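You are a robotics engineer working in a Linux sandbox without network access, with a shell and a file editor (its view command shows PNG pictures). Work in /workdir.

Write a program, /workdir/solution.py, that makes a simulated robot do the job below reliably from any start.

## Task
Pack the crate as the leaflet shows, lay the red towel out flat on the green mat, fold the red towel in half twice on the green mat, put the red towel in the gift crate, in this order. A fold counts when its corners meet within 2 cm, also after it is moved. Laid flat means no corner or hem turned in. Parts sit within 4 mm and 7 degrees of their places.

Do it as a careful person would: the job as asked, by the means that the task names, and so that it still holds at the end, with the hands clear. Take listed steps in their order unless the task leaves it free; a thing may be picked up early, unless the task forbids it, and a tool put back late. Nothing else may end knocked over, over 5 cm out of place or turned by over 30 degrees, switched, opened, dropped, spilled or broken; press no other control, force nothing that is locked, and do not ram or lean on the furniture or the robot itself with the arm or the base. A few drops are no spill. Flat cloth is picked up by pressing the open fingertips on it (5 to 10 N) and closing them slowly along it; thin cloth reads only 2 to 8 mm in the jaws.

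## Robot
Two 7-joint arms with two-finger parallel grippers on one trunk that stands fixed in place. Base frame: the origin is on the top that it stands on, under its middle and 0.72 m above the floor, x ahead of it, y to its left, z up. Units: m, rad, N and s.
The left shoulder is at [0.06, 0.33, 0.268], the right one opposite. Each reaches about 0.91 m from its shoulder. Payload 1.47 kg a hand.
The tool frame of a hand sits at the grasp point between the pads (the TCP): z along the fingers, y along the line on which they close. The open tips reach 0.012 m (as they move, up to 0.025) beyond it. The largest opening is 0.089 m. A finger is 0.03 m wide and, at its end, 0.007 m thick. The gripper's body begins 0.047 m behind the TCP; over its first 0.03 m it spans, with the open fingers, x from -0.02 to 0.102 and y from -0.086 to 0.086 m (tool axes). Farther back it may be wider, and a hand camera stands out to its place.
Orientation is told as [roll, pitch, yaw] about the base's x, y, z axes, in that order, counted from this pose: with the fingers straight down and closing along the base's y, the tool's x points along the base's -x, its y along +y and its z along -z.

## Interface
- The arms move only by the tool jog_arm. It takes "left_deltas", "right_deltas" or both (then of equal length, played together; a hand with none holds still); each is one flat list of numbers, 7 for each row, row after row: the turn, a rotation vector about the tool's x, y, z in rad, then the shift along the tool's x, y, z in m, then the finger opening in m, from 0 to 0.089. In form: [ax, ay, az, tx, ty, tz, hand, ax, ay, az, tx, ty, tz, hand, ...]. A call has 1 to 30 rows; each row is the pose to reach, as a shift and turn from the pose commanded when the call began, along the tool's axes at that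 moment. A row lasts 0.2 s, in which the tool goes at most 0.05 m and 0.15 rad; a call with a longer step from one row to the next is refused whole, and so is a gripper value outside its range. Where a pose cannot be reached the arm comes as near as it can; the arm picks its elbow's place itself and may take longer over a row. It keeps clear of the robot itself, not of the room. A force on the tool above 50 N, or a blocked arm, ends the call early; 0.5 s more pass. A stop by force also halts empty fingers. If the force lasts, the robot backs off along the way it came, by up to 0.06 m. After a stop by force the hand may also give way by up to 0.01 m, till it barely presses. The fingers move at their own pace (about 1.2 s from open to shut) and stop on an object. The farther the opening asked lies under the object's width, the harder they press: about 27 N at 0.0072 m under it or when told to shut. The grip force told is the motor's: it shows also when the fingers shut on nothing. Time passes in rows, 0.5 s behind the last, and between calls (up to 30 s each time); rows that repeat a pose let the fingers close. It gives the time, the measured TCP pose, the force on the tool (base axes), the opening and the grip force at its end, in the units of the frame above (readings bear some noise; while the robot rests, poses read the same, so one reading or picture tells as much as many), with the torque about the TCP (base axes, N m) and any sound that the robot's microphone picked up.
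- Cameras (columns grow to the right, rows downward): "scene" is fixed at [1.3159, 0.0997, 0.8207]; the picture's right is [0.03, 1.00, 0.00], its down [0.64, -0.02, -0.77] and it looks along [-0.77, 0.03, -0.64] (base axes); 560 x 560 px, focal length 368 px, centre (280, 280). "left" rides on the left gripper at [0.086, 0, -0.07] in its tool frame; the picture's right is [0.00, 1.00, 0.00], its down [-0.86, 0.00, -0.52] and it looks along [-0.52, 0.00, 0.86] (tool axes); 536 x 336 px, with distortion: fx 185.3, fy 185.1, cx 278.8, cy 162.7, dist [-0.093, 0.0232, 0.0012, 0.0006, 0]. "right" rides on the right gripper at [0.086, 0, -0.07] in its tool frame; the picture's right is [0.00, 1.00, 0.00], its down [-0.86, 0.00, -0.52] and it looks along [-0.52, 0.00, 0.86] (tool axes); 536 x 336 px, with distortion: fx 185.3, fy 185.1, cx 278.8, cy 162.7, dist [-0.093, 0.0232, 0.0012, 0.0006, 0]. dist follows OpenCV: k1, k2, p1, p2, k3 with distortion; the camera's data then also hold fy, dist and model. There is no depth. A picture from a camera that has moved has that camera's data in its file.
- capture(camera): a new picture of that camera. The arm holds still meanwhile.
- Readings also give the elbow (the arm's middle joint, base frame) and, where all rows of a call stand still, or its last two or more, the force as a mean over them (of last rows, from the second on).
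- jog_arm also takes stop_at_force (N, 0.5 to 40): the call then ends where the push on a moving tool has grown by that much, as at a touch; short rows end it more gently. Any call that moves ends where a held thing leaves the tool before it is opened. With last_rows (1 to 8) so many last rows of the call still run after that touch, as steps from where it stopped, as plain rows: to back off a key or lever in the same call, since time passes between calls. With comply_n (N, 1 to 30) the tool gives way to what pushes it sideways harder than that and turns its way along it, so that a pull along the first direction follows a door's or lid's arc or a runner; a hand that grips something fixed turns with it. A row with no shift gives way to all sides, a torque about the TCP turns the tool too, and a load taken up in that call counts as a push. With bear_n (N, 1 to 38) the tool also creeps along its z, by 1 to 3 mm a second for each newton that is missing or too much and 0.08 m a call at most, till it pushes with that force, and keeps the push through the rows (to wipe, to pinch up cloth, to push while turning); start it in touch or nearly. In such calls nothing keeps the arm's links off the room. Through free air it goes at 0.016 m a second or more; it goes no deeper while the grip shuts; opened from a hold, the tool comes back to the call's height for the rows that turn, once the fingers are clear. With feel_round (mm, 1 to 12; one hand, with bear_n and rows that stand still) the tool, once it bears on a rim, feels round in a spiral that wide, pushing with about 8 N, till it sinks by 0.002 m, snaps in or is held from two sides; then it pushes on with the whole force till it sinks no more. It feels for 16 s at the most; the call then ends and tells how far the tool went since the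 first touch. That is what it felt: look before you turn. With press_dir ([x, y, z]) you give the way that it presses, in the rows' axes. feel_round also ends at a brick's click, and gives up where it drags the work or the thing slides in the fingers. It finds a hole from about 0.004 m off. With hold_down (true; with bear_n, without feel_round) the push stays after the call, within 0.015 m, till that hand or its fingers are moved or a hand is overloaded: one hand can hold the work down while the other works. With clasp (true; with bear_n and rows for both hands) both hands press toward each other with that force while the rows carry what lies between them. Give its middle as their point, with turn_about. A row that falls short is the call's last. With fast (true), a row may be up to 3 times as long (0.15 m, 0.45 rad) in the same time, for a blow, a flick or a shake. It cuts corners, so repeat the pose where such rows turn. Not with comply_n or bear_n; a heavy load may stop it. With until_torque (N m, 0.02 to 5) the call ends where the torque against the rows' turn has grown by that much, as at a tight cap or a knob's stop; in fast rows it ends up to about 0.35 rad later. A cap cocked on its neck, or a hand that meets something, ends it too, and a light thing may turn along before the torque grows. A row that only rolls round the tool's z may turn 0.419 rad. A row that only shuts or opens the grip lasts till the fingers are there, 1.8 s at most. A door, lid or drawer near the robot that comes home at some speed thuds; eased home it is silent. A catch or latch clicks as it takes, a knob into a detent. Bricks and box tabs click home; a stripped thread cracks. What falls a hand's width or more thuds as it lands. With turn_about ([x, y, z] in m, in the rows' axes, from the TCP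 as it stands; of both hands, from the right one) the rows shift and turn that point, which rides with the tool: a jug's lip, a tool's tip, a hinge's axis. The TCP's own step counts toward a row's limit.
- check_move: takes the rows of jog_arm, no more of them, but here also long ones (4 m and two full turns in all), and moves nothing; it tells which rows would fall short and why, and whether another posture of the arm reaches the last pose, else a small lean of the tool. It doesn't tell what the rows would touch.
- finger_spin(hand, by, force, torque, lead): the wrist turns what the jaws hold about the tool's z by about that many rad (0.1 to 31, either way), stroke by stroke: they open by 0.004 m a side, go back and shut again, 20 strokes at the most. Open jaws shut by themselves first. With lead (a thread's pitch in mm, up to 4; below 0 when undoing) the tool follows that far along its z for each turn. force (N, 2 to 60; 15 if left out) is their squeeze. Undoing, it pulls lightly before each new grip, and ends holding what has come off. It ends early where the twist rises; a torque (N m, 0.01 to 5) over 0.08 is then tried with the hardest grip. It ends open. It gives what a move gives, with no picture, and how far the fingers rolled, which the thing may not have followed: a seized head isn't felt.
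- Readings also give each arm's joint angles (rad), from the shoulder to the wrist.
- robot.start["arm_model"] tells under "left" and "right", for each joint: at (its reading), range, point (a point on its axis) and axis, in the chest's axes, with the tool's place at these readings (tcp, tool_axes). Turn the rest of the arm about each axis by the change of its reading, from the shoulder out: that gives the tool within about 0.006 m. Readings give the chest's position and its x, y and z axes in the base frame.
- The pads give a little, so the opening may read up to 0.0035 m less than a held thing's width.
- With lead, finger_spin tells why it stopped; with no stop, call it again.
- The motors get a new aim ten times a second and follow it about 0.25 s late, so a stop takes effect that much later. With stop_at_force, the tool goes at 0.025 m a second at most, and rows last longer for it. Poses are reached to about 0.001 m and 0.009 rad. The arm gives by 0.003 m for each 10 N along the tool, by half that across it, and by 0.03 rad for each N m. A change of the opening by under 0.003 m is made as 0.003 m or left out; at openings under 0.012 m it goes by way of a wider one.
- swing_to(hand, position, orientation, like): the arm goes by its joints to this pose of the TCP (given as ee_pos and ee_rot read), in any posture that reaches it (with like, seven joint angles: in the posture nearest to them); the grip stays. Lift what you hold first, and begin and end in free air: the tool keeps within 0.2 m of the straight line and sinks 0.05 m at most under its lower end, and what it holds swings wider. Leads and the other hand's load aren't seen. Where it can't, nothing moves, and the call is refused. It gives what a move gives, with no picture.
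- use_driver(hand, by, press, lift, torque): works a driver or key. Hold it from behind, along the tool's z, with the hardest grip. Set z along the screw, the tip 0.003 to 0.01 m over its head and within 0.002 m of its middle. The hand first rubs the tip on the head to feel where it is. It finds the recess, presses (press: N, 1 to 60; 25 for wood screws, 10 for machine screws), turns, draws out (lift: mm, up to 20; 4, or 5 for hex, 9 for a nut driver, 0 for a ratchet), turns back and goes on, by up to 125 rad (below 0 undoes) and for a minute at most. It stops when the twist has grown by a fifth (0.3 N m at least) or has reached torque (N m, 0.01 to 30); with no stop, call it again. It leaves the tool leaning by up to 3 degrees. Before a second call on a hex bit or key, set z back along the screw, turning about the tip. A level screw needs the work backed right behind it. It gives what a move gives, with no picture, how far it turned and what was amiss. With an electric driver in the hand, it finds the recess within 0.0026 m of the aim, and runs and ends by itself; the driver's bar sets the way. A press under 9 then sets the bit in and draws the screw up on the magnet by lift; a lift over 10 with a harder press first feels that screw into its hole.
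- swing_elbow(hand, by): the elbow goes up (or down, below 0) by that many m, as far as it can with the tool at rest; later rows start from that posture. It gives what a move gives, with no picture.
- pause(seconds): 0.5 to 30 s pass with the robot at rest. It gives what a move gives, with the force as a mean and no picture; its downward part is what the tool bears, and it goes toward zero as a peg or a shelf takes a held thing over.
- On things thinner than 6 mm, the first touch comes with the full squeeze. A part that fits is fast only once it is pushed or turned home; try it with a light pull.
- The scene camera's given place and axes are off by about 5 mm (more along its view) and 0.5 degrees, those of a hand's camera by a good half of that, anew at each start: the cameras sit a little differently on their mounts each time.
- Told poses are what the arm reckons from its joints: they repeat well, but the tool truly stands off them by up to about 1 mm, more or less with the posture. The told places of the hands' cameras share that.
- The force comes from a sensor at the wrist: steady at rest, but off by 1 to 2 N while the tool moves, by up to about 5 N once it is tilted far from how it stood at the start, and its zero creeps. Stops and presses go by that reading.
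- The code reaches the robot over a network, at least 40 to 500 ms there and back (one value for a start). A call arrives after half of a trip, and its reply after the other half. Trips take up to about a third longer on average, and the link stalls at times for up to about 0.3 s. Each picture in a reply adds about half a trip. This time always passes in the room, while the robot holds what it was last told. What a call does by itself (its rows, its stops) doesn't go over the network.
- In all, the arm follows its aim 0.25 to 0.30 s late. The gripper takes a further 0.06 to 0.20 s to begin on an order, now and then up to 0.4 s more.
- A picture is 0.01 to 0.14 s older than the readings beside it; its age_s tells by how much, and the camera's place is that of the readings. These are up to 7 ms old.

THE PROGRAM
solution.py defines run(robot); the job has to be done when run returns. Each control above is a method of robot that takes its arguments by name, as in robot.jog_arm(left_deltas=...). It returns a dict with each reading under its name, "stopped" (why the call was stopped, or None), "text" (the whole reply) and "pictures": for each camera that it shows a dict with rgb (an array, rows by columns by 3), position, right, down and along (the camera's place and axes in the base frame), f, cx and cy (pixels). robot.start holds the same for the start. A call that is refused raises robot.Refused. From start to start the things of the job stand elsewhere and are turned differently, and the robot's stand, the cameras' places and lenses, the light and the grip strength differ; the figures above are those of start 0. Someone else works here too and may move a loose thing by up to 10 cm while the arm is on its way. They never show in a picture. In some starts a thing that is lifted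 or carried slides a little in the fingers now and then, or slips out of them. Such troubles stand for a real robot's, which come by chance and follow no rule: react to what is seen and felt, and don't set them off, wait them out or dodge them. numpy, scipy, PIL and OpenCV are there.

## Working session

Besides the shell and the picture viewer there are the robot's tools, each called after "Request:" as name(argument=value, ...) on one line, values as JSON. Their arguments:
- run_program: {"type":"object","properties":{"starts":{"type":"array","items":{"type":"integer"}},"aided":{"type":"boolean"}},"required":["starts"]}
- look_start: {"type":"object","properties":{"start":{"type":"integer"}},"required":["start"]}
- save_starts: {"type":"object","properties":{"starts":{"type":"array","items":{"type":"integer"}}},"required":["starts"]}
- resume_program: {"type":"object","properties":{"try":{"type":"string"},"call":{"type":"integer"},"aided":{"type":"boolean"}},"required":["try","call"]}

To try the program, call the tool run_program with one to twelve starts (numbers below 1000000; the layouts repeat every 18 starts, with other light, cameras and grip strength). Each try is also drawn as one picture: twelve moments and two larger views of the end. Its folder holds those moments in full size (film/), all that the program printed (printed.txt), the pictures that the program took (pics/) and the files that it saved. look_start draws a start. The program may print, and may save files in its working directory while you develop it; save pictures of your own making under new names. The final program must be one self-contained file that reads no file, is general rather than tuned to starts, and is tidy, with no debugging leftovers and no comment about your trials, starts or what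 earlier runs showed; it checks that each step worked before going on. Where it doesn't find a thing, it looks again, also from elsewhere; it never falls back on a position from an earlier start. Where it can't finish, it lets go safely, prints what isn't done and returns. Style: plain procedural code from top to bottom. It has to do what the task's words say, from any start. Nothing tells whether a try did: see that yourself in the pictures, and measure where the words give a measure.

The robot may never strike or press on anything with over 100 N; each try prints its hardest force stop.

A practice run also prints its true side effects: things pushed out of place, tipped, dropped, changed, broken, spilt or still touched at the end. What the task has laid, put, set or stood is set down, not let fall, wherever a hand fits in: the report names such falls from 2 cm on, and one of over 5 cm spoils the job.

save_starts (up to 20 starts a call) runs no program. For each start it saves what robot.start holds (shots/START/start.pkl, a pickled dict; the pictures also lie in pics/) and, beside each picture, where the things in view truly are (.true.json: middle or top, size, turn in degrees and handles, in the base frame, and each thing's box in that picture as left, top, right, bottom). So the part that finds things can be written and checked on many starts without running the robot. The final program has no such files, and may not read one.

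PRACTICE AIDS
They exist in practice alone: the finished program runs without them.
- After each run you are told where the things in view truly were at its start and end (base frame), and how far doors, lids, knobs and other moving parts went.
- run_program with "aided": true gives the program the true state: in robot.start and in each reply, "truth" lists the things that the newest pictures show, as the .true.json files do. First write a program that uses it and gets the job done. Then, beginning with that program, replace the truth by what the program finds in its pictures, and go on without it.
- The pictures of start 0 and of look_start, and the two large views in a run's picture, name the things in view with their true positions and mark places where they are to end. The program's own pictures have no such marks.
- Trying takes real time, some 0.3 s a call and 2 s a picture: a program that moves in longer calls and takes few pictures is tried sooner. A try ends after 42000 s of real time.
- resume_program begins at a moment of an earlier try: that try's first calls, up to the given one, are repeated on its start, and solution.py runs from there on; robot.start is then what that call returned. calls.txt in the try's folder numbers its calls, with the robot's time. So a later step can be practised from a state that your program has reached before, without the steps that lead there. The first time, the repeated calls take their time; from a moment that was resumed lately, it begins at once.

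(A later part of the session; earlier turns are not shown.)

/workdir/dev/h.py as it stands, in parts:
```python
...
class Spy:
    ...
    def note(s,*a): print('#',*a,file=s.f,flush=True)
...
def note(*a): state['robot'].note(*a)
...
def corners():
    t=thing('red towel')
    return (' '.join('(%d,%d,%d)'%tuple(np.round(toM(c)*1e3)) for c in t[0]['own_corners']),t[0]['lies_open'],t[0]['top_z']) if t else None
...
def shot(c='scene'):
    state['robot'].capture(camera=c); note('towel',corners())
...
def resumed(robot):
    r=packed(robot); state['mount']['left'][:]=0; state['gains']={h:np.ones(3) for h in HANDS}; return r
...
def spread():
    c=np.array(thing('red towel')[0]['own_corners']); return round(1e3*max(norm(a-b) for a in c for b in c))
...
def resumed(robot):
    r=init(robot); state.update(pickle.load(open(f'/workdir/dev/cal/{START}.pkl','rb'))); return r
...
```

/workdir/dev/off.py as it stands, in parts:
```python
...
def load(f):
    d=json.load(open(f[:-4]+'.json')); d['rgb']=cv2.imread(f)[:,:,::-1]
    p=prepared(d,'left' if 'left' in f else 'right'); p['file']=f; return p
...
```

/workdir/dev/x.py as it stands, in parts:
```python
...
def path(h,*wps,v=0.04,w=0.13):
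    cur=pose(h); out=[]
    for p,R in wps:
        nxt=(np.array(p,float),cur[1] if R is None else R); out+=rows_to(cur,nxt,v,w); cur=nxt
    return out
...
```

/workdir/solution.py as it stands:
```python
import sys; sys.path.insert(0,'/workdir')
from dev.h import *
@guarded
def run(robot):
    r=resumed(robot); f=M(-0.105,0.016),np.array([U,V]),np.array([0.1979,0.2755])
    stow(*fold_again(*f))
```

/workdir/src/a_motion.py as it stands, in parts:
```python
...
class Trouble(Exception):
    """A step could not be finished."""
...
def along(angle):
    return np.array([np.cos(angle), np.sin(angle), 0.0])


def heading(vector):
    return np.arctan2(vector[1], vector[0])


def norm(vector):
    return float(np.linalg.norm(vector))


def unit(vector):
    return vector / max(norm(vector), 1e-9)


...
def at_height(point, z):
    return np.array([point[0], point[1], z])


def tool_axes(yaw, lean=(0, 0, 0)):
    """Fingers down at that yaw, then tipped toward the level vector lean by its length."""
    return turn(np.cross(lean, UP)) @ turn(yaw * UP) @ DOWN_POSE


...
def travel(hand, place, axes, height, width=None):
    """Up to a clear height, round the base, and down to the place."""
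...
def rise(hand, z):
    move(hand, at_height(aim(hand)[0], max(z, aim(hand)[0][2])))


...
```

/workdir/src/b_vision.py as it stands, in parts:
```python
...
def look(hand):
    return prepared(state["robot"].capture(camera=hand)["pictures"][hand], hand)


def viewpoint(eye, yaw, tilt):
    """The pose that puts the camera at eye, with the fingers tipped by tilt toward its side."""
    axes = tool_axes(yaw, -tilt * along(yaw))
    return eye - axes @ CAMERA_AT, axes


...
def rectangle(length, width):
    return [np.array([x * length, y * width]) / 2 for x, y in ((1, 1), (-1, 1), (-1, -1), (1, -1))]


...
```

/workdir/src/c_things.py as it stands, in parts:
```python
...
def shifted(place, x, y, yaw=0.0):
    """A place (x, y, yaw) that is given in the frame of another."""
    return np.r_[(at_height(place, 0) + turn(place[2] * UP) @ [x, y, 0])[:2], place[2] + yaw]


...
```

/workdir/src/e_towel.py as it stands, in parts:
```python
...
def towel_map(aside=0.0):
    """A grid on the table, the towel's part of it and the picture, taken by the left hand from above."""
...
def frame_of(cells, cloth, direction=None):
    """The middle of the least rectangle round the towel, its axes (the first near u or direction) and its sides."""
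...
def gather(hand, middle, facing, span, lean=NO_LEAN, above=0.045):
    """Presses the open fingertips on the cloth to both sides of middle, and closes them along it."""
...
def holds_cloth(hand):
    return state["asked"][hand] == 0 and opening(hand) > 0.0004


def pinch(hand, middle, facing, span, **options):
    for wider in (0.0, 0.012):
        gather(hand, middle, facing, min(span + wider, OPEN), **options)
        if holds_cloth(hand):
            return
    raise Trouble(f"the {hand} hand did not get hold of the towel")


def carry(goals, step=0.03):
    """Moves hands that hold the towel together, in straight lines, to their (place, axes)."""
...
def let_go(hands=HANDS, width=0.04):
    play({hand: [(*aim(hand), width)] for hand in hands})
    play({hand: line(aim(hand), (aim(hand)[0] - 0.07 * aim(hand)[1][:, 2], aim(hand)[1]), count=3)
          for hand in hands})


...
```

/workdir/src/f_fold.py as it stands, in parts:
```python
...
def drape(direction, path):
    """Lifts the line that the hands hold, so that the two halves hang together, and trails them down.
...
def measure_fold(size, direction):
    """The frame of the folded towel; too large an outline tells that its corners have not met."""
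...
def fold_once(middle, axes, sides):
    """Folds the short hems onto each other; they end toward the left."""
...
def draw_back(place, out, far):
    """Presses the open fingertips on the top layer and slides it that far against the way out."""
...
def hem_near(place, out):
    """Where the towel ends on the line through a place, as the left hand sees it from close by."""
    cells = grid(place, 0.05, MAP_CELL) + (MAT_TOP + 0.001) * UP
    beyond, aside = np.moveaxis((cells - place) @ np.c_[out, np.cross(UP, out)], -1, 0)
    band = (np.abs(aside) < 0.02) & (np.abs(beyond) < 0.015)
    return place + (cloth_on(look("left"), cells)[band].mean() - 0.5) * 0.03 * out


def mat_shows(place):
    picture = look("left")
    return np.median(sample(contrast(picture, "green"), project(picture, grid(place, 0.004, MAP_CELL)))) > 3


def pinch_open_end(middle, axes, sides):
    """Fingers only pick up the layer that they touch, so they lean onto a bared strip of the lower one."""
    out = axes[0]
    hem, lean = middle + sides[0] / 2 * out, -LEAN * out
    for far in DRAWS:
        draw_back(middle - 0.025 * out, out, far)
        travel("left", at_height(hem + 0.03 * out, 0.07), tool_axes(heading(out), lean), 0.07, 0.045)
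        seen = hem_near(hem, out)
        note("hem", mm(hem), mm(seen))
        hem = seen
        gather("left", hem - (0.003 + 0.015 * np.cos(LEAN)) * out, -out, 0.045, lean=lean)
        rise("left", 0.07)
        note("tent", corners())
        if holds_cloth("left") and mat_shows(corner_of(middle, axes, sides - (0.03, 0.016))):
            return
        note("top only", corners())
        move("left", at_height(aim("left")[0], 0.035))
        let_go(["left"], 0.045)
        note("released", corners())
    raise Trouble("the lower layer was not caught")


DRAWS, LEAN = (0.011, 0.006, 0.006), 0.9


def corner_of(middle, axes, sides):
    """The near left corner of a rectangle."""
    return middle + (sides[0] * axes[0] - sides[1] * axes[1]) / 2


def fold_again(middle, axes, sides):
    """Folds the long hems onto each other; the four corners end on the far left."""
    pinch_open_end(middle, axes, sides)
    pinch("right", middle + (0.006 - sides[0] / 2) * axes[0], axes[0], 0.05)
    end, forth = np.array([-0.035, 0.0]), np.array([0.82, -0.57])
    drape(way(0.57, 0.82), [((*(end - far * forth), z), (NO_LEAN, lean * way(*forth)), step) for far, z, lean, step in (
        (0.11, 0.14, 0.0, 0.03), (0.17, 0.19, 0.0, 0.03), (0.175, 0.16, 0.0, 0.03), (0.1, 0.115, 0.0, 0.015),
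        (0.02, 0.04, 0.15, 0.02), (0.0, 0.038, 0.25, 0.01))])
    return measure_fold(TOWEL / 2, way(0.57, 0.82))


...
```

View /workdir/viz/a.png

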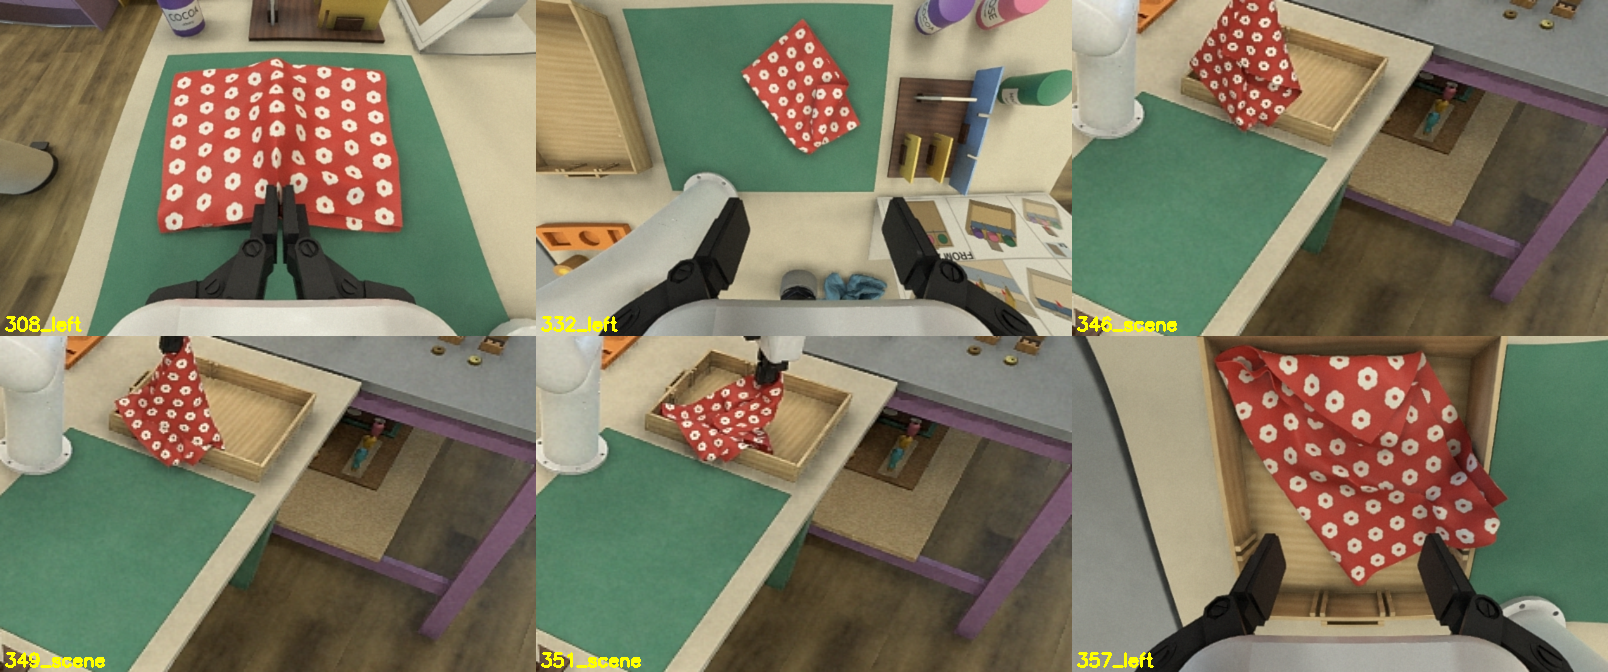

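```bash
cd /workdir && grep -E "^# (stowed|placed|put|crate)" runs/*/log.txt | cut -c1-170; grep -H "gathered left" runs/08[679]*/log.txt | cut -c1-100; ls runs | wc -l; grep -l -i "fold" runs/0[2-7]*/solution.py | tr '\n' ' '
```

```text
runs/018_start0/log.txt:# crate [0.0353 0.6568 5.4937] 0.9675925925925926 [-2.8179  2.0503 -5.3373  0.24    1.4436 -0.0694] 4
runs/018_start0/log.txt:# crate [0.0354 0.6567 5.4938] 0.8736842105263158
runs/019_start0/log.txt:# crate [0.0354 0.6569 5.4946] 0.9733009708737864 [-2.6184  2.248  -5.2657  0.674   1.0439 -1.1833] 4
runs/019_start0/log.txt:# crate [0.0355 0.6569 5.4929] 0.8877551020408163
runs/024_start0/log.txt:# crate [0.0354 0.657  5.4919] 0.9759615384615384 [-2.5924  2.1763 -5.2167  0.8843  0.5435  1.5794] 4
runs/024_start0/log.txt:# crate [  35.6442  656.6471 5490.7893] 0.94
runs/024_start0/log.txt:# crate [  35.4901  656.7172 5488.7364] 0.94
runs/024_start0/log.txt:# crate [  35.9396  657.0731 5489.144 ] 0.78
runs/024_start0/log.txt:# crate [  35.7205  657.2415 5490.9381] 0.81
runs/024_start0/log.txt:# crate [  34.893   657.0463 5489.8612] 0.84
runs/024_start0/log.txt:# crate [  35.6374  657.5326 5490.1638] 0.77
runs/024_start0/log.txt:# crate [  36.4844  657.4595 5490.698 ] 0.88
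runs/025_start1/log.txt:# crate [0.0353 0.6577 5.4991] 0.9463414634146341 [ 3.6325  0.9398 -0.9146 -1.7091  3.4498  1.9455] 4
runs/025_start1/log.txt:# crate [  35.1403  657.7418 5498.2882] 0.95
runs/025_start1/log.txt:# crate [  34.4495  657.9716 5497.3383] 0.85
runs/025_start1/log.txt:# crate [  34.7063  657.7407 5497.405 ] 0.69
runs/025_start2/log.txt:# crate [0.0359 0.6574 5.4948] 0.9537712895377128 [ 2.9358 -1.1045 -3.2879  5.4248 -1.994  -0.1081] 4
runs/025_start2/log.txt:# crate [  35.9715  657.0502 5493.7806] 0.95
runs/025_start2/log.txt:# crate [  35.8274  656.9249 5492.0862] 0.93
runs/025_start2/log.txt:# crate [  36.0457  657.1913 5493.0237] 0.7
runs/025_start2/log.txt:# crate [  36.0115  657.2151 5494.4113] 0.8
runs/025_start2/log.txt:# crate [  35.6932  657.5253 5493.1416] 0.79
runs/025_start2/log.txt:# crate [  35.4065  657.5738 5493.3586] 0.75
runs/025_start2/log.txt:# crate [  37.0676  658.2682 5487.8998] 0.86
runs/025_start3/log.txt:# crate [0.0357 0.658  5.4982] 0.9724137931034482 [ 1.2174 -3.3324  0.3574  0.0259 -0.8426 -0.2906] 4
runs/025_start3/log.txt:# crate [  35.4703  657.9403 5497.6762] 0.95
runs/025_start4/log.txt:# crate [0.0353 0.658  5.592 ] 0.9758064516129032 [  4.8379   1.2104   7.8473   0.2444  18.2476 -89.2344] 4
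runs/025_start4/log.txt:# crate [  36.3723  660.2391 5594.2364] 0.55
runs/025_start5/log.txt:# crate [0.035  0.6573 5.4969] 0.9855421686746988 [-1.2573 -0.0118 -1.7864  3.4875 -1.4639 -0.3291] 4
runs/025_start5/log.txt:# crate [  35.2294  656.6339 5495.677 ] 0.94
runs/025_start5/log.txt:# crate [  35.1319  657.2966 5495.5099] 0.93
runs/025_start5/log.txt:# crate [  35.4287  656.9986 5494.9912] 0.82
runs/025_start5/log.txt:# crate [  34.8077  656.6771 5496.0365] 0.85
runs/025_start5/log.txt:# crate [  34.842   656.498  5493.5718] 0.76
runs/025_start5/log.txt:# crate [  34.452   657.0686 5494.3561] 0.79
runs/025_start5/log.txt:# crate [  34.942   656.7321 5494.6999] 0.85
runs/025_start6/log.txt:# crate [0.0358 0.6574 5.4968] 0.969309462915601 [0.4784 0.4024 5.4542 0.8973 1.6341 0.1172] 4
runs/025_start6/log.txt:# crate [  35.417   657.529  5497.1313] 0.96
runs/025_start6/log.txt:# crate [  35.5705  657.062  5495.5047] 0.95
runs/025_start6/log.txt:# crate [  36.1539  657.1768 5495.9823] 0.84
runs/025_start6/log.txt:# crate [  36.6996  657.3184 5497.9813] 0.96
runs/063_start2/log.txt:# crate [0.036  0.6573 5.4971] 0.9115646258503401 [ 2.6646 -0.9387 -3.287   6.3351 -1.561  -2.2189] 4
runs/063_start4/log.txt:# crate [0.0353 0.6573 5.497 ] 0.9130434782608695 [ 4.8439  1.7425  7.1066 -0.217  -1.093   2.7785] 4
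runs/063_start5/log.txt:# crate [0.0352 0.6573 5.4988] 0.9422632794457275 [-1.3281  0.0332 -1.7973  3.7529 -1.2065 -2.6028] 4
runs/068_start1/log.txt:# crate [0.0354 0.6577 5.4968] 0.9214285714285714 [ 3.9209  1.223  -0.7477 -0.9577  2.5079  3.3353] 4
runs/068_start2/log.txt:# crate [0.0359 0.6574 5.4948] 0.9088785046728972 [ 2.5207 -0.798  -3.2279  6.0212 -0.9888  0.0486] 4
runs/068_start4/log.txt:# crate [0.0354 0.6572 5.495 ] 0.9142857142857143 [ 4.6293  1.6347  7.0605 -0.5267 -0.7448  4.9678] 4
runs/068_start5/log.txt:# crate [0.0351 0.6574 5.4976] 0.9345372460496614 [-1.3408 -0.1138 -1.7826  3.1856 -1.1343 -1.1172] 4
runs/069_start1/log.txt:# crate [0.0353 0.6576 5.4972] 0.909952606635071 [ 3.649   1.1753 -0.7883 -0.8957  3.2708  3.6419] 4
runs/069_start2/log.txt:# crate [0.036  0.6574 5.4943] 0.9137529137529138 [ 2.6705 -0.8708 -3.3111  5.9759 -1.312   0.3967] 4
runs/069_start4/log.txt:# crate [0.0354 0.6574 5.4976] 0.9205128205128205 [ 4.8312  1.7442  7.1965 -0.6656 -0.7647  2.6742] 4
runs/069_start5/log.txt:# crate [0.0351 0.6573 5.4965] 0.9539170506912442 [-1.3272 -0.4451 -1.8333  2.422  -1.6821 -0.0066] 4
runs/070_start1/log.txt:# crate [0.0353 0.6576 5.4973] 0.9382422802850356 [ 3.8089  1.2041 -0.8173 -0.5564  2.5065  3.3838] 4
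runs/070_start2/log.txt:# crate [0.0361 0.6573 5.4977] 0.9250585480093677 [ 2.7383 -0.8742 -3.2144  6.5261 -1.1865 -2.8332] 4
runs/070_start3/log.txt:# crate [0.0356 0.6579 5.4971] 0.9387755102040817 [ 1.4829 -3.1577  0.1557  0.8024 -1.6175  0.3422] 4
runs/070_start4/log.txt:# crate [0.0353 0.6574 5.4976] 0.9203084832904884 [ 4.7252  1.7239  7.1771 -0.5031 -0.2269  2.6253] 4
runs/071_start1/log.txt:# crate [0.0352 0.6576 5.4986] 0.9033018867924528 [ 4.061   1.3538 -0.7723 -0.2424  2.1347  1.6844] 4
runs/071_start2/log.txt:# crate [0.0359 0.6574 5.4952] 0.8990610328638498 [ 2.4759 -0.9246 -3.1502  6.0409 -0.66   -0.466 ] 4
runs/071_start3/log.txt:# crate [0.0356 0.6579 5.4971] 0.9438202247191011 [ 1.2764 -2.9747  0.2019  1.0363 -1.2349  0.4437] 4
runs/071_start4/log.txt:# crate [0.0354 0.6574 5.495 ] 0.9123711340206185 [ 4.8244  1.6382  7.0555 -0.2759 -1.3328  5.1685] 4
runs/071_start6/log.txt:# crate [0.0358 0.6575 5.4978] 0.9326683291770573 [ 0.5512  0.2908  5.1883  0.5752  1.3896 -1.04  ] 4
runs/071_start8/log.txt:# crate [0.0362 0.658  5.4943] 0.9451073985680191 [-0.5721  0.7153 -1.9237 -1.6978  6.1038 -1.3188] 4
runs/072_start1/log.txt:# crate [0.0353 0.6577 5.4968] 0.916267942583732 [ 4.0262  1.206  -0.9799 -1.2966  1.8618  3.5597] 4
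runs/073_start1/log.txt:# crate [0.0354 0.6576 5.4975] 0.9182242990654206 [ 3.8153  1.1968 -0.8031 -0.6817  3.0258  3.1233] 4
runs/073_start2/log.txt:# crate [0.0361 0.6573 5.4943] 0.9095022624434389 [ 2.5462 -0.9035 -3.3124  6.0644 -1.4006  0.4101] 4
runs/074_start1/log.txt:# crate [0.0354 0.6576 5.4991] 0.9385342789598109 [ 3.7837  1.239  -0.8025 -0.5715  2.9691  1.7844] 4
runs/074_start3/log.txt:# crate [0.0357 0.658  5.4977] 0.9282511210762332 [ 1.3729 -3.0295  0.144   1.1881 -1.6109 -0.1252] 4
runs/074_start4/log.txt:# crate [0.0353 0.6574 5.4949] 0.8989637305699482 [ 5.0101  1.6323  7.2123 -0.6441 -2.1696  4.944 ] 4
runs/074_start5/log.txt:# crate [0.0352 0.6573 5.4988] 0.9417040358744395 [-1.0464 -0.1202 -1.8913  3.0702 -1.8707 -2.4717] 4
runs/074_start6/log.txt:# crate [0.0357 0.6574 5.4966] 0.9325 [ 0.5814  0.1894  5.1666  0.1292  0.9686 -0.0145] 4
runs/074_start8/log.txt:# crate [0.036  0.658  5.4929] 0.9461358313817331 [-0.6132  0.4608 -2.0675 -2.5407  6.6175  0.5118] 4
runs/075_start10/log.txt:# crate [0.0356 0.6576 5.495 ] 0.9616252821670429 [ 1.2414 -1.6746 -1.7395 -3.1311  3.5386  1.1145] 4
runs/075_start12/log.txt:# crate [0.0353 0.6574 5.4952] 0.967741935483871 [ 1.7984  1.7448  1.919   1.2828  5.8929 -1.4709] 3
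runs/075_start13/log.txt:# crate [0.0354 0.6577 5.4971] 0.9513888888888888 [-0.221  -1.1422 -1.5888 -0.8375  0.2579  1.1331] 4
runs/075_start15/log.txt:# crate [0.0353 0.6571 5.4988] 0.9221105527638191 [1.5459 3.9535 4.9501 8.1522 1.6275 0.2756] 4
runs/075_start16/log.txt:# crate [0.035  0.6575 5.4978] 0.9372093023255814 [-0.6264 -1.2598 -1.2569  3.7135 -2.4673 -2.8132] 4
runs/075_start9/log.txt:# crate [0.0352 0.6576 5.4894] 0.9149888143176734 [ 1.6257 -3.5749  1.2032 -1.147   3.8951  5.9831] 4
runs/086_start13/log.txt:# stowed ('(477,10,3) (470,-1,14) (476,-6,36) (477,12,44)', 0.25, 0.048) 41
runs/087_start13/log.txt:# stowed ('(292,2,18) (298,1,14) (301,1,7) (320,6,3)', 0.24, 0.041) 32
runs/089_start13/log.txt:# stowed ('(275,-1,30) (286,-7,3) (293,-6,8) (296,16,3)', 0.24, 0.039) 38
runs/090_start13/log.txt:# stowed ('(322,30,21) (414,133,3) (376,146,3) (309,30,3)', 0.21, 0.054) 147
runs/091_start13/log.txt:# stowed ('(311,24,3) (378,211,-143) (442,227,-231) (322,170,32)', 0.19, 0.059) 336
runs/092_start13/log.txt:# stowed ('(323,-2,6) (311,-4,5) (306,2,5) (370,129,3)', 0.23, 0.045) 146
runs/095_start13/log.txt:# stowed ('(247,-8,43) (253,30,56) (368,74,27) (347,70,5)', 0.4, 0.059) 147
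runs/086_start13/log.txt:# gathered left (-23,16,0) 0.0036 10.6
runs/086_start13/log.txt:# gathered left (-6,13,0) 0.0048 28.0
runs/087_start13/log.txt:# gathered left (-18,16,0) 0.0027 27.6
runs/087_start13/log.txt:# gathered left (-42,74,0) 0.006 17.2
runs/089_start13/log.txt:# gathered left (-18,16,0) 0.0024 27.5
runs/089_start13/log.txt:# gathered left (-44,80,0) 0.006 28.1
147
runs/040_start4/solution.py runs/041_start4/solution.py runs/042_start4/solution.py runs/043_start4/solution.py runs/044_start4/solution.py runs/046_start4/solution.py runs/047_start4/solution.py runs/049_start4/solution.py runs/074_start1/solution.py runs/074_start3/solution.py runs/074_start4/solution.py runs/074_start5/solution.py runs/074_start6/solution.py runs/074_start8/solution.py runs/075_start10/solution.py runs/075_start12/solution.py runs/075_start13/solution.py runs/075_start15/solution.py runs/075_start16/solution.py runs/075_start9/solution.py runs/078_start13/solution.py runs/079_start13/solution.py 
```

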